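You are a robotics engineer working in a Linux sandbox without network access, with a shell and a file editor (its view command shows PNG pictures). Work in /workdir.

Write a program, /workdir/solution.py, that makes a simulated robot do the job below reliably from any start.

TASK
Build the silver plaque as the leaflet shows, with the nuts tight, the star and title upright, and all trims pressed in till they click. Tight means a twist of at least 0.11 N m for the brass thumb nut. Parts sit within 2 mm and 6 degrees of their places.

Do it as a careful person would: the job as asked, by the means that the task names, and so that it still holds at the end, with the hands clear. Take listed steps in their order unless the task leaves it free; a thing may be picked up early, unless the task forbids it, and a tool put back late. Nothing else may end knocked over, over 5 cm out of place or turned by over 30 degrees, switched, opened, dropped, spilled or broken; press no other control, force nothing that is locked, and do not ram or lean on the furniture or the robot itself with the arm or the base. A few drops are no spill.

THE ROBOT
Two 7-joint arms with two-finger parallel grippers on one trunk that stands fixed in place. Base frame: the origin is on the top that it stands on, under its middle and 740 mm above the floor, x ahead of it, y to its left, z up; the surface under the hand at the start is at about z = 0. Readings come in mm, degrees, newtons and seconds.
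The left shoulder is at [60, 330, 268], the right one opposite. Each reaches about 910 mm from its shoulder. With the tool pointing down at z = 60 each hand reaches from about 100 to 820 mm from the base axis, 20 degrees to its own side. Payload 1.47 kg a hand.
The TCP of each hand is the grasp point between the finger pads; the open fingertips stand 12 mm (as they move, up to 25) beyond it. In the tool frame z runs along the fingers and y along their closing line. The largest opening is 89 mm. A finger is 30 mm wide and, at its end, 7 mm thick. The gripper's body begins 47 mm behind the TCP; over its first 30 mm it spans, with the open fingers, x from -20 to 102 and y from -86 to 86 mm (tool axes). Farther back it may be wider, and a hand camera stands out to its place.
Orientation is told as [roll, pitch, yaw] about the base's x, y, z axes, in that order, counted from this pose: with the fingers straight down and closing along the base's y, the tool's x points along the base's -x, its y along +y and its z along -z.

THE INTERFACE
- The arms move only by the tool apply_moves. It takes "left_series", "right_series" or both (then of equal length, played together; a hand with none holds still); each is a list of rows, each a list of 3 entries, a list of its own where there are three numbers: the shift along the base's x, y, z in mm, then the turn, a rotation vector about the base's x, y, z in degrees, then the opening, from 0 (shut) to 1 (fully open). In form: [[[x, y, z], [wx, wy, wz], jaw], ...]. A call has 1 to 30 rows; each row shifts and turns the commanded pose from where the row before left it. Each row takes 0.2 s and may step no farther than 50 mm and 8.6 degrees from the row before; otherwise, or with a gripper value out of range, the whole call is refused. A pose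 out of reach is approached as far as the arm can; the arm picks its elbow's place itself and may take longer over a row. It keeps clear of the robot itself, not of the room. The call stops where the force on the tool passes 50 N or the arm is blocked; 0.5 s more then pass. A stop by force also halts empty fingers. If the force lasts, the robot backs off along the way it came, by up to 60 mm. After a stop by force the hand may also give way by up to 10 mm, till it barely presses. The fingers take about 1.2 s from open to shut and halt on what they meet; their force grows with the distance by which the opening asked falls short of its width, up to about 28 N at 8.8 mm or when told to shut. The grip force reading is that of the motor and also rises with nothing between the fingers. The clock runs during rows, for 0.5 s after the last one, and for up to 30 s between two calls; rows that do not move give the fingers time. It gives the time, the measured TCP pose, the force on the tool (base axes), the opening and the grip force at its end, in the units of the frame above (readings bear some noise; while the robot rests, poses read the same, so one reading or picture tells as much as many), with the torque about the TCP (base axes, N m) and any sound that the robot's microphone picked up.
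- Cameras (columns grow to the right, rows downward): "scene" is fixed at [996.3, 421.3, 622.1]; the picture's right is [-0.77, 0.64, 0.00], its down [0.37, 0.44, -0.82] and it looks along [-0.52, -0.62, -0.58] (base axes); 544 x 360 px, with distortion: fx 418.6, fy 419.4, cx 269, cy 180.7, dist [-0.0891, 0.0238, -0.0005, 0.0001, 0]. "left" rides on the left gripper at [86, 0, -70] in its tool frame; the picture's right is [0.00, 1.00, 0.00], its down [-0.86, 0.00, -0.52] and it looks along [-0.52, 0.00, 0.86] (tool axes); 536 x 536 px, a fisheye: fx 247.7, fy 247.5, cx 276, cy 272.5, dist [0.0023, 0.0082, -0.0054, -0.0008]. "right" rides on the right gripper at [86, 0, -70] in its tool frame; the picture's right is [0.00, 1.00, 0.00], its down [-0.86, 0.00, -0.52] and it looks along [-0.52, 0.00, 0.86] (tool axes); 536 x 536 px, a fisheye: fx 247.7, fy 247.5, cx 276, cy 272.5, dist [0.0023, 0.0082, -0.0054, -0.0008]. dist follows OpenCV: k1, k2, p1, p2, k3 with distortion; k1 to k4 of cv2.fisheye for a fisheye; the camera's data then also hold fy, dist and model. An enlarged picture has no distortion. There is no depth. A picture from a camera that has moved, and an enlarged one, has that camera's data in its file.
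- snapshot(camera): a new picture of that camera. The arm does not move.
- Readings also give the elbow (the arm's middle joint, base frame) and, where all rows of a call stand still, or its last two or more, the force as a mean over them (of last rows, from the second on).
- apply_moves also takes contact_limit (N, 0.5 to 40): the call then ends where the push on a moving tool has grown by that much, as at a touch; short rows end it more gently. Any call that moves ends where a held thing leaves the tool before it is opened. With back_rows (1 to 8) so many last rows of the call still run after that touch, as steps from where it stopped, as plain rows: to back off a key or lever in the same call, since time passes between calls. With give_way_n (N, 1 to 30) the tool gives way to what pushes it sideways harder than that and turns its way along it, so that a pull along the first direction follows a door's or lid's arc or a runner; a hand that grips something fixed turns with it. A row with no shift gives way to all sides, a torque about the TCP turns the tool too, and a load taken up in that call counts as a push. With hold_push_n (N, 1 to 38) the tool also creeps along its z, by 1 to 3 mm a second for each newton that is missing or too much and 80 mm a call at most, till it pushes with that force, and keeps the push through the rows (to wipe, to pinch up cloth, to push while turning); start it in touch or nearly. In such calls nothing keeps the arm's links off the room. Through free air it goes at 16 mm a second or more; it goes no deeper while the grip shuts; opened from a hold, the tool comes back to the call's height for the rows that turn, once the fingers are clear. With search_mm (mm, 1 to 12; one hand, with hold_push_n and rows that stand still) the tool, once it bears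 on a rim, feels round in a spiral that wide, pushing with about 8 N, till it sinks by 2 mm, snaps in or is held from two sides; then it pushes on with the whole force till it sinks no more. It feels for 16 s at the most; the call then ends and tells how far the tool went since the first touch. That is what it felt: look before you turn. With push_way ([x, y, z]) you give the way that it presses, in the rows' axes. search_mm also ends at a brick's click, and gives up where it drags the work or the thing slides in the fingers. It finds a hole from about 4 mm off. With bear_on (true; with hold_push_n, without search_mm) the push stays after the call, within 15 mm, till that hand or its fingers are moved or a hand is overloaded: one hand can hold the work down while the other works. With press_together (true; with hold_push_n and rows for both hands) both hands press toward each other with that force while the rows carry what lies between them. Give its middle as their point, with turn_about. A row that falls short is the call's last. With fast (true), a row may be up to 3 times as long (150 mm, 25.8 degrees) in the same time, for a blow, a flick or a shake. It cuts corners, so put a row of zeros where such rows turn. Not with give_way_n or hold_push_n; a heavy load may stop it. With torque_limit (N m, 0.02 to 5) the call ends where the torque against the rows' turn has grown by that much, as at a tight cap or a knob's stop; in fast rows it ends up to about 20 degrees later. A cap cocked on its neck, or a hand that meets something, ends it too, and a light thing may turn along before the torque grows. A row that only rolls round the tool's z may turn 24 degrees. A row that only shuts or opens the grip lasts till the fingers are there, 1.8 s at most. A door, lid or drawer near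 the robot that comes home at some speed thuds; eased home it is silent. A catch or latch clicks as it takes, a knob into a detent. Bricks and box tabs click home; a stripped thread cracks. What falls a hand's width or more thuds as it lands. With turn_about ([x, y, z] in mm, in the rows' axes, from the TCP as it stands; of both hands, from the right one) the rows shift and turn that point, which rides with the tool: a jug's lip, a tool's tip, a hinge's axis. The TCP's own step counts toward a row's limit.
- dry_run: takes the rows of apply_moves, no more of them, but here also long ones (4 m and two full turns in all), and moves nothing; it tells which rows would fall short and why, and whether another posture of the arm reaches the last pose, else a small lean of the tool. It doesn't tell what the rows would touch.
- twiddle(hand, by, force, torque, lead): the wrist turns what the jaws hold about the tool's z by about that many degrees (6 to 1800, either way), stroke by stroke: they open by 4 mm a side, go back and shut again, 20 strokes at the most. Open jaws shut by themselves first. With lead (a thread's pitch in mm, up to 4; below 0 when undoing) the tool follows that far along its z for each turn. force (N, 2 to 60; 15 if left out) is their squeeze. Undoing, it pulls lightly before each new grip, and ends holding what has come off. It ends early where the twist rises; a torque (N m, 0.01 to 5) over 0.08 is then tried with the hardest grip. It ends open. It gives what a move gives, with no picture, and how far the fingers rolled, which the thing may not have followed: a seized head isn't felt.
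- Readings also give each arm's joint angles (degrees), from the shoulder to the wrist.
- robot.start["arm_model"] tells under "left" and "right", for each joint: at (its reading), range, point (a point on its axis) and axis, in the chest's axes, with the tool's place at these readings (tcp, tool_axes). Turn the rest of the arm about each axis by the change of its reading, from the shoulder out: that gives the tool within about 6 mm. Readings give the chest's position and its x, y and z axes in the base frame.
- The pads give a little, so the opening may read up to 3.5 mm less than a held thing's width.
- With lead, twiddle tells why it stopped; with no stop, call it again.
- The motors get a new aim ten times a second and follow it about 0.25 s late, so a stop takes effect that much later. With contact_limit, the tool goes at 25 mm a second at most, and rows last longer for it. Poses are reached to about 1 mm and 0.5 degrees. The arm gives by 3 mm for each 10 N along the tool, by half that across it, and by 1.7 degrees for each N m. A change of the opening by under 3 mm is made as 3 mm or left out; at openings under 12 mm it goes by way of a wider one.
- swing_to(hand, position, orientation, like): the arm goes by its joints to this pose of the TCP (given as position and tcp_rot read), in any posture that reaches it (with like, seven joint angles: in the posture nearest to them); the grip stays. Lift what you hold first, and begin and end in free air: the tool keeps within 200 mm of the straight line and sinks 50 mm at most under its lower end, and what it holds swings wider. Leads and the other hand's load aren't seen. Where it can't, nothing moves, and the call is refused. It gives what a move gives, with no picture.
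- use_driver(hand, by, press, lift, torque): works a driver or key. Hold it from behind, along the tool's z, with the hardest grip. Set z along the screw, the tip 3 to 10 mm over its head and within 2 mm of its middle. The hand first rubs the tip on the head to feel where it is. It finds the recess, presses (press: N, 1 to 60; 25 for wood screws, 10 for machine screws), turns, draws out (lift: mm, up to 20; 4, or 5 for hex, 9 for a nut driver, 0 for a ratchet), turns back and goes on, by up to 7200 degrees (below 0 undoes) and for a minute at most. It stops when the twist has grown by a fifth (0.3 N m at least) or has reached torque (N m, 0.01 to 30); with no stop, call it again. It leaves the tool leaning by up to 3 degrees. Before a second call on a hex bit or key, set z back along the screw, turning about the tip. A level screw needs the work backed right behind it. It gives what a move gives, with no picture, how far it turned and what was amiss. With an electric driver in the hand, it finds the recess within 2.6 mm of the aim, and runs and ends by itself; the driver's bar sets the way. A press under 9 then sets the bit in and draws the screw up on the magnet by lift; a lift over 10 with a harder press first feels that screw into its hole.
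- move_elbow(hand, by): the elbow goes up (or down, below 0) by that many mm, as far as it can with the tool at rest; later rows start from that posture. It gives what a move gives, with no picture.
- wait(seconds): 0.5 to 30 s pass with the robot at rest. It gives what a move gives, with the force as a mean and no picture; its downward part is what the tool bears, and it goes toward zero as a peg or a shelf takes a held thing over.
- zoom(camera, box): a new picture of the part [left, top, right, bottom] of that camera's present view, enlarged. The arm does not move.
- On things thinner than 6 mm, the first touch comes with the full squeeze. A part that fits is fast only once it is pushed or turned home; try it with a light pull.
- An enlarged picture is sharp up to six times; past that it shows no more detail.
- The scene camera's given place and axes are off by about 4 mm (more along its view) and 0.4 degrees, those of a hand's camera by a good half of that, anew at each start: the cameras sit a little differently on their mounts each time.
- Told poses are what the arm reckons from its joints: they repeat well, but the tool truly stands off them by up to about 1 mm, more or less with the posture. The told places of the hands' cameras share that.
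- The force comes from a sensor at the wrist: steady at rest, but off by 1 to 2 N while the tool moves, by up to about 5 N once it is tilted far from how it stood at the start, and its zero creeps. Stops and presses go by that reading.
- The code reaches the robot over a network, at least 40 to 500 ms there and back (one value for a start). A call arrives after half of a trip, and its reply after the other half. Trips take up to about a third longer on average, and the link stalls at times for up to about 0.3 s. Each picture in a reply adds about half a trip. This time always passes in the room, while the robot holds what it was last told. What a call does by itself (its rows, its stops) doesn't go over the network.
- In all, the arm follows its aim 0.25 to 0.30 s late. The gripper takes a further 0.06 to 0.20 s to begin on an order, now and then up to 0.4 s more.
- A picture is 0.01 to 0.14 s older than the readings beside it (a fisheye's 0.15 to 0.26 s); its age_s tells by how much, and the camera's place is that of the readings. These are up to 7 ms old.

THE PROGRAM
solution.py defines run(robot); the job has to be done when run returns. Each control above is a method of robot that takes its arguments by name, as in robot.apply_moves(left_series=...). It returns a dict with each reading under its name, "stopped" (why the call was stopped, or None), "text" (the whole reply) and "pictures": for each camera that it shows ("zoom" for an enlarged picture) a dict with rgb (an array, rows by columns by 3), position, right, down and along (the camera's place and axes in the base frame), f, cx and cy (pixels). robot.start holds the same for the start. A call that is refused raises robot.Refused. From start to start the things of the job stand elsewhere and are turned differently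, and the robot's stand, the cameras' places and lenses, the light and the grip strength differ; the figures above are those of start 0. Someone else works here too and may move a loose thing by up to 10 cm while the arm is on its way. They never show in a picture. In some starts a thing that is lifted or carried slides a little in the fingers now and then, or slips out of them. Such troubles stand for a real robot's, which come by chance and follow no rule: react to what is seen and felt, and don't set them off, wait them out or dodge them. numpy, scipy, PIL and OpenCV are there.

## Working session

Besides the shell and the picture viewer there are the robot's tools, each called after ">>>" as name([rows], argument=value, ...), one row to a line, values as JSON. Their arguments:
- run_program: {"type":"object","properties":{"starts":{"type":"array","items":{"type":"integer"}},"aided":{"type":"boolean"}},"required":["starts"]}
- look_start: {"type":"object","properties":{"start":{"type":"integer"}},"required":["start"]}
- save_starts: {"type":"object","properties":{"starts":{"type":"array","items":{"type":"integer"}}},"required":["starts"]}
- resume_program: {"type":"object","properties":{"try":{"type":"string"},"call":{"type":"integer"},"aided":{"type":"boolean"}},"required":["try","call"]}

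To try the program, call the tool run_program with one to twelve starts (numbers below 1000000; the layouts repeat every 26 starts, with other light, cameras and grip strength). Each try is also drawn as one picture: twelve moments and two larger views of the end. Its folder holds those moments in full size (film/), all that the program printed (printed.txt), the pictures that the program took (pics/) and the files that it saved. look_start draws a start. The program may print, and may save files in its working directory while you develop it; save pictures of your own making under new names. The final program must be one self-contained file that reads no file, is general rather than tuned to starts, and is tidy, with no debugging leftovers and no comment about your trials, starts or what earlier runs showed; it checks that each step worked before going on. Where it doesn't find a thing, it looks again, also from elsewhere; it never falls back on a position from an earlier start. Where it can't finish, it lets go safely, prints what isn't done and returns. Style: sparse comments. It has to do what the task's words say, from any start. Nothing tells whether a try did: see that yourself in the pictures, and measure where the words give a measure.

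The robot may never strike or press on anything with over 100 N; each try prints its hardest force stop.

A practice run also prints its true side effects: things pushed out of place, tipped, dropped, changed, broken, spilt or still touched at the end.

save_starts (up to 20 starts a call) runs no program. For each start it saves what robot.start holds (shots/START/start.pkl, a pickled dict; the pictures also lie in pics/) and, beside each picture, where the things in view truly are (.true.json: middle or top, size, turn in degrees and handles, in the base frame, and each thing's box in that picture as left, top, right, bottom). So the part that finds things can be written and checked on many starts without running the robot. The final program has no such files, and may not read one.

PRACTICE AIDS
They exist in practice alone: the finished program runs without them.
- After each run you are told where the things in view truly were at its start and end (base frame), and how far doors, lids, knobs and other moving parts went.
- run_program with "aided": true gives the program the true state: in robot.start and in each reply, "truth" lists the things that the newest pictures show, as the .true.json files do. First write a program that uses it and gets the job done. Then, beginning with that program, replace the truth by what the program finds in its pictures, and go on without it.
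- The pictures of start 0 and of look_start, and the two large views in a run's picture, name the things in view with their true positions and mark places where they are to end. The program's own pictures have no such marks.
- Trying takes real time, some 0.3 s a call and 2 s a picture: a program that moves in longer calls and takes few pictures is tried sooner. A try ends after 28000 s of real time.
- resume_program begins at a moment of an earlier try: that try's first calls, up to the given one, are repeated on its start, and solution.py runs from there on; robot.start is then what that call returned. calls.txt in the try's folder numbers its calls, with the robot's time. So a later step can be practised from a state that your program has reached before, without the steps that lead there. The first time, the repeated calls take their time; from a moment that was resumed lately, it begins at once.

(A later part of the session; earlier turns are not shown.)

>>> run_program(starts=[112,113,114,115,116,117,118,119])

```text
start 112: the program ran to its end; ended at 3329 s after 1890 calls; force stops 0; side effects: none; picture: runs/039_start112/film.png
truly, at the start (base frame, mm): plaque back middle [436.0, -34.0, 31.0], turned 85.0 degrees; brown window card middle [391.0, -305.0, 17.0], turned 90.0 degrees; black window card middle [549.0, -419.0, 17.0], turned 90.0 degrees; blue window card middle [391.0, -191.0, 17.0], turned 90.0 degrees; red window card middle [549.0, -305.0, 17.0], turned 90.0 degrees; silver window card middle [391.0, -419.0, 17.0], turned 90.0 degrees; mirror tile middle [549.0, -191.0, 16.0], turned 90.0 degrees; black collar middle [499.0, 96.0, 10.0], turned -18.0 degrees; black collar middle [365.0, 96.0, 10.0], turned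 -59.0 degrees; black collar middle [372.0, 293.0, 10.0], turned -123.0 degrees; black collar middle [615.0, 275.0, 4.0], turned 167.0 degrees; brass thumb nut middle [553.0, 63.0, 8.0], turned 91.0 degrees; brass thumb nut middle [406.0, 146.0, 14.0], turned 48.0 degrees; brass thumb nut middle [602.0, 62.0, 9.0], turned -173.0 degrees; brass thumb nut middle [343.0, 162.0, 8.0], turned 44.0 degrees; blue gem stud middle [562.0, 110.0, 14.0], turned -64.0 degrees
truly, at the end (base frame, mm): plaque back middle [436.0, -34.0, 31.0], turned 85.0 degrees; brown window card middle [437.0, -34.0, 23.0], turned 85.0 degrees; black window card middle [437.0, -34.0, 28.0], turned 85.0 degrees; blue window card middle [437.0, -34.0, 33.0], turned 85.0 degrees; red window card middle [437.0, -34.0, 38.0], turned 85.0 degrees; silver window card middle [437.0, -34.0, 43.0], turned 85.0 degrees; mirror tile middle [417.0, -32.0, 22.0], turned 85.0 degrees; black collar middle [496.0, -4.0, 50.0], turned -48.0 degrees; black collar middle [383.0, 6.0, 50.0], turned -88.0 degrees; black collar middle [377.0, -63.0, 50.0], turned 179.0 degrees; black collar middle [490.0, -74.0, 50.0], turned 75.0 degrees; brass thumb nut middle [553.0, 63.0, 8.0], turned 91.0 degrees; brass thumb nut middle [406.0, 146.0, 14.0], turned 48.0 degrees; brass thumb nut middle [534.0, 154.0, 14.0], turned -143.0 degrees; brass thumb nut middle [343.0, 162.0, 8.0], turned 44.0 degrees; blue gem stud middle [562.0, 110.0, 14.0], turned -64.0 degrees
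silver card: the silver card has slipped out
star recovered
star: the fingers missed the star
star: the fingers missed the star
star: the fingers missed the star
star: the fingers missed the star
star: the fingers missed the star
star: the fingers missed the star
star: the fingers missed the star
star FAILED
red gem: the fingers missed the star
red gem: the fingers missed the star
red gem: the fingers missed the star
red gem: no red gem is to be seen
red gem: no red gem is to be seen
red gem: no red gem is to be seen
red gem: no red gem is to be seen
red gem FAILED
title: no title is to be seen
title: no title is to be seen
title: the title is no longer where it was
title: no title is to be seen
title: no title is to be seen
title: no title is to be seen
title: no title is to be seen
title FAILED

start 113: the program ran to its end; ended at 2503 s after 1309 calls; force stops 0; side effects: none; picture: runs/039_start113/film.png
truly, at the start (base frame, mm): plaque back middle [465.0, 63.0, 31.0], turned 93.0 degrees; brown window card middle [391.0, -205.0, 17.0], turned 90.0 degrees; black window card middle [549.0, -319.0, 17.0], turned 90.0 degrees; blue window card middle [391.0, -91.0, 17.0], turned 90.0 degrees; red window card middle [549.0, -205.0, 17.0], turned 90.0 degrees; silver window card middle [391.0, -319.0, 17.0], turned 90.0 degrees; mirror tile middle [549.0, -91.0, 16.0], turned 90.0 degrees; black collar middle [404.0, 221.0, 10.0], turned -98.0 degrees; black collar middle [540.0, 232.0, 10.0], turned -160.0 degrees; black collar middle [596.0, 362.0, 10.0], turned -20.0 degrees; black collar middle [533.0, 314.0, 10.0], turned 173.0 degrees; brass thumb nut middle [535.0, 163.0, 8.0], turned -95.0 degrees; brass thumb nut middle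 [388.0, 187.0, 14.0], turned -1.0 degrees; brass thumb nut middle [343.0, 344.0, 8.0], turned 161.0 degrees; brass thumb nut middle [346.0, 205.0, 11.0], turned 139.0 degrees; blue gem stud middle [436.0, 149.0, 8.0], turned 137.0 degrees
truly, at the end (base frame, mm): plaque back middle [466.0, 63.0, 31.0], turned 93.0 degrees; brown window card middle [466.0, 63.0, 23.0], turned 92.0 degrees; black window card middle [466.0, 63.0, 28.0], turned 93.0 degrees; blue window card middle [466.0, 62.0, 33.0], turned 93.0 degrees; red window card middle [466.0, 63.0, 38.0], turned 93.0 degrees; silver window card middle [466.0, 63.0, 43.0], turned 93.0 degrees; mirror tile middle [446.0, 62.0, 22.0], turned 92.0 degrees; black collar middle [525.0, 30.0, 50.0], turned -113.0 degrees; black collar middle [408.0, 95.0, 50.0], turned 143.0 degrees; black collar middle [522.0, 100.0, 50.0], turned -97.0 degrees; black collar middle [411.0, 25.0, 50.0], turned 115.0 degrees; brass thumb nut middle [535.0, 163.0, 8.0], turned -95.0 degrees; brass thumb nut middle [388.0, 187.0, 14.0], turned -1.0 degrees; brass thumb nut middle [343.0, 344.0, 8.0], turned 161.0 degrees; brass thumb nut middle [401.0, 352.0, 14.0], turned 141.0 degrees; blue gem stud middle [506.0, 200.0, 14.0], turned 8.0 degrees
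black card: the black card has slipped out
star: the fingers missed the star
star recovered
star recovered
star recovered
red gem recovered
title: the title is no longer where it was
title: the title lies where it cannot be gripped
title: the title lies where it cannot be gripped
title: the fingers missed the title
title: the title is no longer where it was
title: the title is no longer where it was
title: the title is no longer where it was
title FAILED

start 114: the program ran to its end; ended at 2489 s after 1323 calls; force stops 0; side effects: none; picture: runs/039_start114/film.png
truly, at the start (base frame, mm): plaque back middle [442.0, 66.0, 31.0], turned 87.0 degrees; brown window card middle [391.0, -205.0, 17.0], turned 90.0 degrees; black window card middle [549.0, -319.0, 17.0], turned 90.0 degrees; blue window card middle [391.0, -91.0, 17.0], turned 90.0 degrees; red window card middle [549.0, -205.0, 17.0], turned 90.0 degrees; silver window card middle [391.0, -319.0, 17.0], turned 90.0 degrees; mirror tile middle [549.0, -91.0, 16.0], turned 90.0 degrees; black collar middle [526.0, 209.0, 10.0], turned 83.0 degrees; black collar middle [513.0, 253.0, 10.0], turned -47.0 degrees; black collar middle [533.0, 405.0, 4.0], turned 135.0 degrees; black collar middle [379.0, 343.0, 10.0], turned 65.0 degrees; brass thumb nut middle [579.0, 155.0, 8.0], turned 157.0 degrees; brass thumb nut middle [480.0, 162.0, 9.0], turned 173.0 degrees; brass thumb nut middle [551.0, 324.0, 14.0], turned 16.0 degrees; brass thumb nut middle [576.0, 367.0, 14.0], turned 32.0 degrees; blue gem stud middle [362.0, 141.0, 7.0], turned 13.0 degrees
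truly, at the end (base frame, mm): plaque back middle [442.0, 66.0, 31.0], turned 87.0 degrees; brown window card middle [441.0, 67.0, 23.0], turned 88.0 degrees; black window card middle [441.0, 66.0, 28.0], turned 87.0 degrees; blue window card middle [442.0, 66.0, 33.0], turned 88.0 degrees; red window card middle [442.0, 65.0, 38.0], turned 88.0 degrees; silver window card middle [442.0, 66.0, 43.0], turned 87.0 degrees; mirror tile middle [422.0, 68.0, 22.0], turned 87.0 degrees; black collar middle [386.0, 103.0, 50.0], turned 38.0 degrees; black collar middle [383.0, 34.0, 50.0], turned -109.0 degrees; black collar middle [497.0, 28.0, 50.0], turned 133.0 degrees; black collar middle [500.0, 98.0, 50.0], turned 3.0 degrees; brass thumb nut middle [579.0, 155.0, 8.0], turned 157.0 degrees; brass thumb nut middle [400.0, 204.0, 14.0], turned 171.0 degrees; brass thumb nut middle [551.0, 324.0, 14.0], turned 16.0 degrees; brass thumb nut middle [576.0, 367.0, 14.0], turned 32.0 degrees; blue gem stud middle [400.0, 250.0, 14.0], turned 131.0 degrees
star recovered
star recovered
star recovered
red gem recovered
title: the title lies where it cannot be gripped
title: the title lies where it cannot be gripped
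title: the title is no longer where it was
title: the title is no longer where it was
title: the title is no longer where it was
title: the title is no longer where it was
title: the title is no longer where it was
title FAILED

start 115: the program ran to its end; ended at 3750 s after 2146 calls; force stops 0; side effects: none; picture: runs/039_start115/film.png
truly, at the start (base frame, mm): plaque back middle [440.0, 70.0, 31.0], turned 90.0 degrees; brown window card middle [393.0, -201.0, 17.0], turned 89.0 degrees; black window card middle [549.0, -318.0, 17.0], turned 89.0 degrees; blue window card middle [395.0, -87.0, 17.0], turned 89.0 degrees; red window card middle [551.0, -204.0, 17.0], turned 89.0 degrees; silver window card middle [391.0, -315.0, 17.0], turned 89.0 degrees; mirror tile middle [553.0, -90.0, 16.0], turned 89.0 degrees; black collar middle [552.0, 153.0, 4.0], turned -170.0 degrees; black collar middle [570.0, 257.0, 10.0], turned 90.0 degrees; black collar middle [601.0, 371.0, 10.0], turned -132.0 degrees; black collar middle [559.0, 310.0, 10.0], turned 107.0 degrees; brass thumb nut middle [372.0, 201.0, 14.0], turned -104.0 degrees; brass thumb nut middle [515.0, 257.0, 14.0], turned 90.0 degrees; brass thumb nut middle [621.0, 203.0, 9.0], turned 96.0 degrees; brass thumb nut middle [461.0, 404.0, 8.0], turned -37.0 degrees; blue gem stud middle [491.0, 159.0, 8.0], turned -156.0 degrees
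truly, at the end (base frame, mm): plaque back middle [440.0, 70.0, 31.0], turned 90.0 degrees; brown window card middle [440.0, 70.0, 23.0], turned 90.0 degrees; black window card middle [440.0, 70.0, 28.0], turned 90.0 degrees; blue window card middle [440.0, 70.0, 33.0], turned 90.0 degrees; red window card middle [440.0, 69.0, 38.0], turned 90.0 degrees; silver window card middle [439.0, 70.0, 43.0], turned 90.0 degrees; mirror tile middle [421.0, 70.0, 22.0], turned 91.0 degrees; black collar middle [497.0, 35.0, 50.0], turned -170.0 degrees; black collar middle [382.0, 105.0, 50.0], turned 20.0 degrees; black collar middle [496.0, 105.0, 50.0], turned 157.0 degrees; brass thumb nut middle [372.0, 201.0, 14.0], turned -104.0 degrees; brass thumb nut middle [515.0, 257.0, 14.0], turned 90.0 degrees; brass thumb nut middle [489.0, 203.0, 14.0], turned -32.0 degrees; brass thumb nut middle [461.0, 404.0, 8.0], turned -37.0 degrees; blue gem stud middle [491.0, 159.0, 8.0], turned -156.0 degrees; blue gem stud middle [536.0, 199.0, 14.0], turned -47.0 degrees
star: the fingers missed the star
star: the fingers missed the star
star: the fingers missed the star
star: the fingers missed the star
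star: the fingers missed the star
star: the fingers missed the star
star: the fingers missed the star
star FAILED
red gem: the fingers missed the star
red gem: the fingers missed the star
red gem: the fingers missed the star
red gem: the fingers missed the star
red gem: the fingers missed the star
red gem: the fingers missed the star
red gem: the fingers missed the star
red gem FAILED
title: the fingers missed the title
title: the title has slipped out
title recovered
title: no title is to be seen
title: no title is to be seen
title: no title is to be seen
title: no title is to be seen
title: no title is to be seen
title: no title is to be seen
title: no title is to be seen
title FAILED

start 116: the program ran to its end; ended at 2845 s after 1490 calls; force stops 0; side effects: none; picture: runs/039_start116/film.png
truly, at the start (base frame, mm): plaque back middle [404.0, 71.0, 31.0], turned 88.0 degrees; brown window card middle [391.0, -205.0, 17.0], turned 90.0 degrees; black window card middle [549.0, -319.0, 17.0], turned 90.0 degrees; blue window card middle [391.0, -91.0, 17.0], turned 90.0 degrees; red window card middle [549.0, -205.0, 17.0], turned 90.0 degrees; silver window card middle [391.0, -319.0, 17.0], turned 90.0 degrees; mirror tile middle [549.0, -91.0, 16.0], turned 90.0 degrees; black collar middle [414.0, 222.0, 10.0], turned -118.0 degrees; black collar middle [493.0, 245.0, 10.0], turned -98.0 degrees; black collar middle [369.0, 344.0, 10.0], turned 20.0 degrees; black collar middle [585.0, 174.0, 8.0], turned 56.0 degrees; brass thumb nut middle [527.0, 169.0, 8.0], turned -62.0 degrees; brass thumb nut middle [477.0, 204.0, 14.0], turned 67.0 degrees; brass thumb nut middle [551.0, 391.0, 14.0], turned 108.0 degrees; brass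 thumb nut middle [480.0, 300.0, 14.0], turned 64.0 degrees; blue gem stud middle [461.0, 166.0, 8.0], turned -102.0 degrees
truly, at the end (base frame, mm): plaque back middle [404.0, 71.0, 31.0], turned 88.0 degrees; brown window card middle [405.0, 71.0, 23.0], turned 88.0 degrees; black window card middle [405.0, 71.0, 28.0], turned 88.0 degrees; blue window card middle [405.0, 71.0, 33.0], turned 88.0 degrees; red window card middle [405.0, 71.0, 38.0], turned 88.0 degrees; silver window card middle [405.0, 71.0, 43.0], turned 88.0 degrees; mirror tile middle [386.0, 72.0, 22.0], turned 88.0 degrees; black collar middle [463.0, 104.0, 50.0], turned 156.0 degrees; black collar middle [347.0, 38.0, 50.0], turned -160.0 degrees; black collar middle [349.0, 108.0, 50.0], turned -55.0 degrees; black collar middle [460.0, 34.0, 50.0], turned 17.0 degrees; brass thumb nut middle [527.0, 169.0, 8.0], turned -62.0 degrees; brass thumb nut middle [477.0, 204.0, 14.0], turned 67.0 degrees; brass thumb nut middle [551.0, 391.0, 14.0], turned 108.0 degrees; brass thumb nut middle [480.0, 300.0, 14.0], turned 64.0 degrees; blue gem stud middle [461.0, 166.0, 8.0], turned -102.0 degrees
collar: the fingers missed the collar
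star: the fingers missed the star
star: the fingers missed the star
star: the fingers missed the star
star: the fingers missed the star
star: the fingers missed the star
star: the fingers missed the star
star: the fingers missed the star
star FAILED
red gem: the fingers missed the star
red gem: the fingers missed the star
red gem: the fingers missed the star
red gem: the fingers missed the star
red gem: the fingers missed the star
red gem: the fingers missed the star
red gem: the fingers missed the star
red gem FAILED
title: no title is to be seen
title: no title is to be seen
title: no title is to be seen
title: no title is to be seen
title: no title is to be seen
title: no title is to be seen
title: no title is to be seen
title FAILED

start 117: the program ran to its end; ended at 3334 s after 1602 calls; force stops 0; side effects: none; picture: runs/039_start117/film.png
truly, at the start (base frame, mm): plaque back middle [421.0, 56.0, 31.0], turned 89.0 degrees; brown window card middle [391.0, -205.0, 17.0], turned 90.0 degrees; black window card middle [549.0, -319.0, 17.0], turned 90.0 degrees; blue window card middle [391.0, -91.0, 17.0], turned 90.0 degrees; red window card middle [549.0, -205.0, 17.0], turned 90.0 degrees; silver window card middle [391.0, -319.0, 17.0], turned 90.0 degrees; mirror tile middle [549.0, -91.0, 16.0], turned 90.0 degrees; black collar middle [535.0, 161.0, 4.0], turned 2.0 degrees; black collar middle [361.0, 165.0, 4.0], turned 116.0 degrees; black collar middle [614.0, 163.0, 4.0], turned -130.0 degrees; black collar middle [479.0, 290.0, 10.0], turned -159.0 degrees; brass thumb nut middle [578.0, 161.0, 8.0], turned -3.0 degrees; brass thumb nut middle [484.0, 240.0, 14.0], turned -155.0 degrees; brass thumb nut middle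 [622.0, 228.0, 9.0], turned -86.0 degrees; brass thumb nut middle [502.0, 384.0, 14.0], turned -112.0 degrees; blue gem stud middle [519.0, 198.0, 14.0], turned 174.0 degrees
truly, at the end (base frame, mm): plaque back middle [422.0, 55.0, 31.0], turned 89.0 degrees; brown window card middle [421.0, 55.0, 23.0], turned 89.0 degrees; black window card middle [421.0, 55.0, 28.0], turned 89.0 degrees; blue window card middle [422.0, 55.0, 33.0], turned 89.0 degrees; red window card middle [422.0, 56.0, 38.0], turned 89.0 degrees; silver window card middle [422.0, 56.0, 43.0], turned 89.0 degrees; mirror tile middle [403.0, 55.0, 22.0], turned 89.0 degrees; black collar middle [480.0, 90.0, 50.0], turned 1.0 degrees; black collar middle [478.0, 20.0, 50.0], turned 113.0 degrees; black collar middle [364.0, 22.0, 50.0], turned -172.0 degrees; black collar middle [366.0, 92.0, 50.0], turned 109.0 degrees; brass thumb nut middle [578.0, 161.0, 8.0], turned -3.0 degrees; brass thumb nut middle [484.0, 240.0, 14.0], turned -155.0 degrees; brass thumb nut middle [563.0, 219.0, 14.0], turned -169.0 degrees; brass thumb nut middle [502.0, 384.0, 14.0], turned -112.0 degrees; blue gem stud middle [519.0, 198.0, 14.0], turned 174.0 degrees
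star: the fingers met something over the star
star: the fingers met something over the star
star: the fingers met something over the star
star: the star is no longer where it was
star: the star is no longer where it was
star: the star is no longer where it was
star: the fingers met something over the star
star FAILED
red gem recovered
title: the title is no longer where it was
title: the title lies where it cannot be gripped
title: the title is no longer where it was
title: the title lies where it cannot be gripped
title: the title lies where it cannot be gripped
title: the title lies where it cannot be gripped
title: the title lies where it cannot be gripped
title FAILED

start 118: the program ran to its end; ended at 2217 s after 1302 calls; force stops 0; side effects: none; picture: runs/039_start118/film.png
truly, at the start (base frame, mm): plaque back middle [433.0, 14.0, 31.0], turned 95.0 degrees; brown window card middle [391.0, -255.0, 17.0], turned 90.0 degrees; black window card middle [549.0, -369.0, 17.0], turned 90.0 degrees; blue window card middle [391.0, -141.0, 17.0], turned 90.0 degrees; red window card middle [549.0, -255.0, 17.0], turned 90.0 degrees; silver window card middle [391.0, -369.0, 17.0], turned 90.0 degrees; mirror tile middle [549.0, -141.0, 16.0], turned 90.0 degrees; black collar middle [572.0, 90.0, 4.0], turned 96.0 degrees; black collar middle [547.0, 185.0, 10.0], turned -125.0 degrees; black collar middle [554.0, 306.0, 10.0], turned 101.0 degrees; black collar middle [617.0, 162.0, 4.0], turned -105.0 degrees; brass thumb nut middle [426.0, 154.0, 14.0], turned -148.0 degrees; brass thumb nut middle [517.0, 114.0, 8.0], turned 139.0 degrees; brass thumb nut middle [597.0, 223.0, 14.0], turned -131.0 degrees; brass thumb nut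 middle [340.0, 318.0, 9.0], turned -95.0 degrees; blue gem stud middle [458.0, 108.0, 7.0], turned -139.0 degrees
truly, at the end (base frame, mm): plaque back middle [413.0, 47.0, 31.0], turned 88.0 degrees; black window card middle [413.0, 48.0, 28.0], turned 88.0 degrees; blue window card middle [414.0, 47.0, 33.0], turned 88.0 degrees; red window card middle [414.0, 47.0, 38.0], turned 88.0 degrees; silver window card middle [414.0, 47.0, 43.0], turned 88.0 degrees; mirror tile middle [394.0, 49.0, 22.0], turned 88.0 degrees; black collar middle [472.0, 80.0, 50.0], turned 53.0 degrees; black collar middle [358.0, 84.0, 50.0], turned 153.0 degrees; black collar middle [355.0, 15.0, 50.0], turned 30.0 degrees; black collar middle [469.0, 10.0, 50.0], turned 152.0 degrees; brass thumb nut middle [426.0, 154.0, 14.0], turned -148.0 degrees; brass thumb nut middle [517.0, 114.0, 8.0], turned 139.0 degrees; brass thumb nut middle [597.0, 223.0, 14.0], turned -131.0 degrees; brass thumb nut middle [507.0, 221.0, 14.0], turned 59.0 degrees; blue gem stud middle [471.0, 221.0, 13.0], turned 16.0 degrees; red gem stud middle [508.0, 167.0, 14.0], turned -63.0 degrees
black card: the black card has slipped out
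collar: the collar is 8.2 mm off its height
collar: the collar is 8.0 mm off its height
collar: the collar is 7.8 mm off its height
collar: the plaque is not where it was
star recovered
star recovered
star recovered
red gem: the fingers met something over the red gem
red gem recovered
title: there is no free spot for the title
title: there is no free spot for the title
title: there is no free spot for the title
title: there is no free spot for the title
title: there is no free spot for the title
title: there is no free spot for the title
setting down: the title has slipped out
title: there is no free spot for the title
title FAILED

start 119: the program ran to its end; ended at 2836 s after 1737 calls; force stops 0; side effects: none; picture: runs/039_start119/film.png
truly, at the start (base frame, mm): plaque back middle [418.0, -36.0, 31.0], turned 90.0 degrees; brown window card middle [391.0, -305.0, 17.0], turned 90.0 degrees; black window card middle [549.0, -419.0, 17.0], turned 90.0 degrees; blue window card middle [391.0, -191.0, 17.0], turned 90.0 degrees; red window card middle [549.0, -305.0, 17.0], turned 90.0 degrees; silver window card middle [391.0, -419.0, 17.0], turned 90.0 degrees; mirror tile middle [549.0, -191.0, 16.0], turned 90.0 degrees; black collar middle [574.0, 140.0, 10.0], turned 147.0 degrees; black collar middle [397.0, 133.0, 10.0], turned -9.0 degrees; black collar middle [536.0, 292.0, 10.0], turned 109.0 degrees; black collar middle [619.0, 110.0, 4.0], turned -25.0 degrees; brass thumb nut middle [578.0, 64.0, 8.0], turned 113.0 degrees; brass thumb nut middle [467.0, 109.0, 14.0], turned 64.0 degrees; brass thumb nut middle [511.0, 220.0, 14.0], turned 90.0 degrees; brass thumb nut middle [497.0, 317.0, 9.0], turned 175.0 degrees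; blue gem stud middle [507.0, 58.0, 8.0], turned -38.0 degrees
truly, at the end (base frame, mm): plaque back middle [418.0, -34.0, 31.0], turned 90.0 degrees; brown window card middle [418.0, -34.0, 23.0], turned 90.0 degrees; black window card middle [418.0, -34.0, 28.0], turned 90.0 degrees; blue window card middle [418.0, -34.0, 33.0], turned 90.0 degrees; red window card middle [418.0, -35.0, 38.0], turned 90.0 degrees; silver window card middle [418.0, -35.0, 43.0], turned 90.0 degrees; mirror tile middle [400.0, -34.0, 22.0], turned -179.0 degrees; black collar middle [361.0, -69.0, 50.0], turned 106.0 degrees; black collar middle [475.0, 0.0, 50.0], turned -41.0 degrees; black collar middle [362.0, 1.0, 50.0], turned 50.0 degrees; black collar middle [475.0, -70.0, 50.0], turned -112.0 degrees; brass thumb nut middle [578.0, 64.0, 8.0], turned 113.0 degrees; brass thumb nut middle [467.0, 109.0, 14.0], turned 64.0 degrees; brass thumb nut middle [511.0, 220.0, 14.0], turned 90.0 degrees; brass thumb nut middle [561.0, 231.0, 14.0], turned 9.0 degrees; blue gem stud middle [507.0, 58.0, 8.0], turned -38.0 degrees
brown card: the brown card has slipped out
mirror tile: the mirror tile has slipped out
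star recovered
star: the fingers missed the star
star: the fingers missed the star
star: the fingers missed the star
star: the fingers missed the star
star: the fingers missed the star
star: the fingers missed the star
star: the fingers missed the star
star FAILED
red gem: no red gem is to be seen
red gem: no red gem is to be seen
red gem: no red gem is to be seen
red gem: no red gem is to be seen
red gem: no red gem is to be seen
red gem: no red gem is to be seen
red gem: no red gem is to be seen
red gem FAILED
title: no title is to be seen
title: no title is to be seen
title: no title is to be seen
title: the fingers missed the title
title: no title is to be seen
title: the fingers missed the title
title: no title is to be seen
title FAILED
```

```bash
cd /workdir; n=$(grep -n "collar is 8.2" runs/039_start118/log.txt | head -1 | cut -d: -f1); sed -n "$((n-34)),$((n+40))p" runs/039_start118/log.txt | sed 's/play2<//; s/ Tz.*gap/ gap/; s/ q \[[^]]*\]//; s/  */ /g' | cut -c1-150
```

```text
 fit surest<sight<bring [432.6 14.5 0. ] tilt 0 yaw -175.3 d [-0.68 0.45 0. 0. 0. -0.06] q 0.87
 fit surest<sight<bring [432.6 14.51 0. ] tilt 0 yaw -175.3 d [-0.68 0.45 0. 0. 0. -0.06] q 0.87
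#298 475s r go<insert<bring 7 [472.2, 17.6, 87.2] [0.1, 0.3, -85.2] F [-0.1, 0.0, 0.2] gap 54.7 21.5 
#299 478s r feel<insert<bring 8 [472.3, 18.0, 77.8] [0.1, 0.3, -85.2] F [0.2, -0.1, 0.0] gap 54.7 21.4 
#300 479s r feel<insert<bring 9 [472.4, 18.1, 73.0] [0.0, 0.3, -85.2] F [-0.3, 0.1, -0.2] gap 54.7 22.4 ['stopped in row 5 (right hand): the force on 
#301 480s r grip<release<drop_in 1 [472.4, 18.2, 73.1] [0.0, 0.3, -85.2] F [-0.1, 0.2, -0.1] gap 61.2 0.0 
#302 482s r feel<rise<release 4 [472.3, 17.7, 87.8] [0.1, 0.3, -85.2] F [-0.3, 0.2, 0.1] gap 61.2 0.1 
#303 483s r go<travel<touch 6 [454.5, 16.3, 95.3] [0.0, 0.1, -85.2] F [-0.2, 0.3, 0.1] gap 0.0 22.6 
#304 487s r feel<touch<lay 16 [454.8, 16.6, 70.2] [0.1, 0.1, -85.2] F [-0.2, 0.3, 0.7] gap 0.0 21.9 ['stopped in row 16 (right hand): the force on t']
#305 489s r feel<rise<lay 4 [454.3, 16.1, 84.1] [0.1, 0.2, -85.2] F [-0.1, 0.1, 0.2] gap 0.0 22.5 
==== step 9 parking the right hand after call 305 real 547
#306 493s r go<travel<park 17 [450.5, -599.8, 270.4] [-0.3, -0.3, -89.8] F [0.0, 0.2, 0.2] gap 0.0 22.7 
==== step 10 collar after call 306 real 550
#307 496s l go<travel<look_from 9 [433.5, 102.8, 135.4] [0.2, 0.1, 89.8] F [0.0, -0.2, 0.1] gap 36.4 0.0 
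 pic 096_look_from
 fit fit_about<fit_plaque<see_plaque [435.36 14.44 1.35] tilt 0 yaw -174.4 d [ 2.51 -0.46 1.35 0. 0. 0.85] q 0.88
 fit fit_about<fit_plaque<see_plaque [435.36 14.44 1.35] tilt 0 yaw -174.4 d [ 2.51 -0.46 1.35 0. 0. 0.85] q 0.88
#309 499s l go<travel<touch 6 [382.6, -25.6, 90.0] [0.2, 0.1, 89.8] F [-0.2, -0.1, 0.2] gap 8.8 0.0 
#310 500s l feel<touch<height_on 9 [382.8, -25.4, 87.6] [0.2, 0.1, 89.8] F [-0.4, 0.1, 1.1] gap 8.8 0.3 ['stopped in row 4 (left hand): the force on t
#311 502s l feel<rise<is_on 4 [382.6, -25.3, 101.4] [0.2, 0.1, 89.8] F [0.1, 0.1, 0.3] gap 8.8 0.0 
#312 504s l go<travel<touch 6 [380.8, -25.7, 90.5] [-0.1, -0.2, 89.8] F [-0.2, -0.1, 0.3] gap 8.8 0.0 
#313 505s l feel<touch<height_on 9 [381.3, -26.3, 86.8] [-0.1, -0.2, 89.8] F [-0.4, 0.1, 0.8] gap 8.8 0.2 ['stopped in row 4 (left hand): the force on
#314 506s l press<put_collar 3 [381.2, -27.1, 86.3] [-0.1, -0.2, 89.8] F [-2.6, 1.0, 4.9] gap 8.8 1.2 
#315 507s l press<put_collar 3 [380.6, -26.4, 82.2] [-0.1, -0.2, 89.8] F [-2.1, -0.6, 1.1] gap 8.8 0.8 
#316 508s l press<put_collar 3 [380.8, -25.6, 79.7] [-0.1, -0.2, 89.8] F [-1.0, 0.0, 0.7] gap 8.8 0.6 
#317 510s l press<put_collar 3 [380.4, -25.6, 76.2] [-0.1, -0.2, 89.8] F [-0.1, -0.2, 0.5] gap 8.8 0.3 
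#318 511s l press<put_collar 3 [380.4, -25.7, 72.6] [-0.1, -0.2, 89.8] F [-0.4, 0.3, 0.2] gap 8.8 0.1 
#319 512s l press<put_collar 3 [380.5, -26.2, 71.1] [-0.1, -0.1, 89.8] F [-2.2, -0.9, 2.8] gap 8.8 0.7 
#320 513s l press<put_collar 3 [380.5, -26.3, 71.0] [-0.1, -0.1, 89.8] F [-3.2, 1.6, 7.0] gap 8.8 1.5 
#321 514s l press<put_collar 3 [380.6, -26.4, 70.9] [-0.1, -0.2, 89.9] F [-4.3, 2.4, 9.6] gap 8.8 0.8 
#322 516s l ease<press<put_collar 2 [380.4, -26.3, 71.0] [-0.2, -0.1, 89.9] F [-1.0, -0.7, 4.6] gap 8.8 1.0 
#323 516s l ease<press<put_collar 2 [380.1, -26.1, 71.0] [-0.2, -0.1, 89.9] F [0.7, -1.3, 3.1] gap 8.5 0.1 
#324 518s l ease<press<put_collar 2 [379.9, -25.7, 71.0] [-0.1, -0.2, 89.8] F [-0.4, -0.2, 1.5] gap 8.8 0.1 
#325 519s l feel<rise<put_collar 4 [380.1, -25.4, 85.1] [-0.2, -0.2, 89.8] F [0.0, -0.1, 0.0] gap 8.8 0.1 
!!!! TROUBLE the collar is 8.2 mm off its height ['put_collar']
#326 520s l grip<release<let_go 1 [380.0, -25.4, 85.0] [-0.2, -0.2, 89.8] F [0.0, 0.0, 0.3] gap 13.7 0.0 
#327 522s l feel<rise<release 4 [380.0, -25.4, 98.8] [-0.2, -0.2, 89.8] F [0.0, -0.1, 0.3] gap 13.7 0.0 
#328 523s l go<travel<let_go 4 [379.8, -25.6, 112.1] [0.1, 0.3, 89.8] F [-0.3, 0.0, 0.4] gap 13.7 0.1 
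#329 524s l go<travel<look_from 4 [435.3, 100.8, 134.7] [-0.1, 0.3, 90.0] F [-0.2, 0.2, 0.2] gap 13.7 0.0 
 pic 097_look_from
 fit fit_about<fit_plaque<see_plaque [434.89 13.94 0.1 ] tilt 0 yaw -174.4 d [-0.46 -0.5 0.1 0. 0. 0.01] q 0.89
 fit fit_about<fit_plaque<see_plaque [434.9 13.94 0.1 ] tilt 0 yaw -174.4 d [-0.46 -0.5 0.1 0. 0. 0.01] q 0.89
#331 526s l go<travel<touch 6 [381.5, -26.6, 90.1] [0.0, 0.1, 90.1] F [0.0, -0.2, 0.4] gap 9.2 0.1 
#332 528s l feel<touch<height_on 9 [381.3, -26.8, 86.2] [0.0, 0.1, 90.1] F [-0.8, -0.1, 0.3] gap 9.2 0.1 ['stopped in row 4 (left hand): the force on 
#333 529s l feel<rise<is_on 4 [381.8, -26.5, 101.0] [0.0, 0.2, 90.1] F [0.0, -0.2, 0.1] gap 9.2 0.1 
#334 531s l go<travel<touch 6 [382.2, -25.8, 90.8] [0.0, 0.1, 90.1] F [0.0, -0.2, 0.3] gap 9.2 0.0 
#335 533s l feel<touch<height_on 9 [381.5, -26.9, 86.6] [0.0, 0.1, 90.1] F [0.0, 0.1, 0.8] gap 9.2 0.3 ['stopped in row 4 (left hand): the force on th
#336 534s l press<put_collar 3 [381.1, -26.8, 84.1] [-0.1, -0.2, 90.0] F [-2.2, -0.4, 1.5] gap 9.5 1.3 
#337 535s l press<put_collar 3 [381.2, -26.4, 80.4] [0.0, -0.2, 90.1] F [-2.4, -0.2, 1.8] gap 9.5 1.3 
#338 536s l press<put_collar 3 [381.2, -26.6, 77.9] [-0.1, -0.2, 90.1] F [-0.6, -0.4, 0.7] gap 9.5 0.7 
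#339 537s l press<put_collar 3 [381.0, -26.5, 75.0] [-0.1, -0.2, 90.1] F [-0.3, 0.1, 0.4] gap 9.2 0.2 
#340 539s l press<put_collar 3 [381.1, -26.1, 72.0] [-0.1, -0.2, 90.1] F [-1.4, -0.7, 1.0] gap 9.5 1.1 
#341 540s l press<put_collar 3 [380.9, -26.1, 71.0] [-0.1, -0.1, 90.1] F [-1.9, 1.0, 4.7] gap 9.5 1.0 
#342 541s l press<put_collar 3 [381.0, -26.2, 71.0] [-0.1, -0.1, 90.1] F [-3.7, 2.6, 9.5] gap 9.5 0.8 
#343 542s l press<put_collar 3 [381.0, -26.3, 71.0] [-0.1, -0.1, 90.1] F [-3.5, 2.5, 9.4] gap 9.5 0.6 
#344 543s l ease<press<put_collar 2 [380.8, -26.2, 71.0] [-0.2, 0.0, 90.1] F [-1.0, -0.1, 4.4] gap 9.5 0.3 
#345 544s l ease<press<put_collar 2 [380.5, -26.1, 71.1] [-0.2, -0.1, 90.1] F [1.0, -1.5, 3.2] gap 9.2 0.1 
#346 545s l ease<press<put_collar 2 [380.2, -25.6, 71.2] [-0.1, -0.2, 90.1] F [0.0, -0.2, 1.8] gap 9.2 0.1 
#347 547s l feel<rise<put_collar 4 [380.6, -25.6, 85.2] [-0.2, -0.1, 90.1] F [0.0, -0.4, 0.3] gap 9.2 0.1 
!!!! TROUBLE the collar is 8.0 mm off its height ['put_collar']
#348 548s l grip<release<let_go 1 [380.6, -25.6, 85.1] [-0.2, -0.1, 90.1] F [0.1, -0.3, 0.3] gap 14.4 0.1 
#349 549s l feel<rise<release 4 [380.3, -25.7, 99.9] [-0.2, -0.1, 90.0] F [0.1, -0.6, 0.4] gap 14.4 0.0 
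#350 551s l go<travel<let_go 4 [380.8, -25.7, 112.2] [0.0, 0.2, 90.1] F [-0.1, -0.1, 0.1] gap 14.4 0.0 
#351 552s l go<travel<look_from 4 [434.6, 100.4, 134.8] [0.1, 0.3, 90.1] F [0.0, -0.2, 0.5] gap 14.4 0.1 
 pic 098_look_from
 fit fit_about<fit_plaque<see_plaque [435.36 13.87 0.27] tilt 0 yaw -174.3 d [ 0.46 -0.07 0.27 0. 0. 0.12] q 0.89
 fit fit_about<fit_plaque<see_plaque [435.36 13.87 0.27] tilt 0 yaw -174.3 d [ 0.47 -0.07 0.27 0. 0. 0.12] q 0.89
#353 554s l go<travel<touch 6 [382.3, -27.1, 90.8] [0.0, -0.1, 90.0] F [0.1, -0.3, 0.5] gap 8.8 0.0 
#354 555s l feel<touch<height_on 9 [382.5, -26.8, 87.1] [0.0, -0.1, 90.0] F [-0.5, 0.1, 0.8] gap 8.8 0.2 ['stopped in row 4 (left hand): the force on 
#355 557s l feel<rise<is_on 4 [382.3, -26.9, 101.0] [0.0, -0.1, 90.0] F [0.0, -0.5, 0.4] gap 8.8 0.2 
#356 559s l go<travel<touch 6 [381.7, -26.3, 91.3] [0.0, -0.1, 90.1] F [0.2, -0.2, 0.2] gap 8.8 0.0 
#357 560s l feel<touch<height_on 9 [381.7, -26.4, 86.4] [0.0, -0.1, 90.0] F [-0.5, -0.1, 0.6] gap 8.8 0.4 ['stopped in row 5 (left hand): the force on
#358 561s l press<put_collar 3 [381.0, -27.3, 83.8] [0.1, -0.1, 90.0] F [-1.8, -0.7, 1.2] gap 8.8 0.6 
#359 563s l press<put_collar 3 [381.1, -26.3, 81.0] [0.0, -0.1, 90.1] F [-0.7, -0.5, 0.7] gap 8.8 0.7 
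#360 564s l press<put_collar 3 [381.0, -26.8, 77.8] [0.0, -0.1, 90.0] F [-0.7, -0.5, 0.8] gap 8.8 0.0 
```

```bash
cd /workdir && ls && wc -l src/*.py && cat build.sh
```

```text
__pycache__
build.sh
dev
mont.py
pics
runs
shots
solution.py
src
start0
v
    89 src/a_geometry.py
   279 src/b_vision.py
   142 src/c_parts.py
   315 src/d_finding.py
   282 src/e_arm.py
   203 src/f_planning.py
   294 src/g_bench.py
   582 src/h_job.py
  2186 total
#!/bin/bash
# usage: build.sh [dev entry files...]
cd /workdir; cat src/*.py "$@" > solution.py; cat src/*.py > dev/sol.py; python3 -m py_compile solution.py && wc -l solution.py
```

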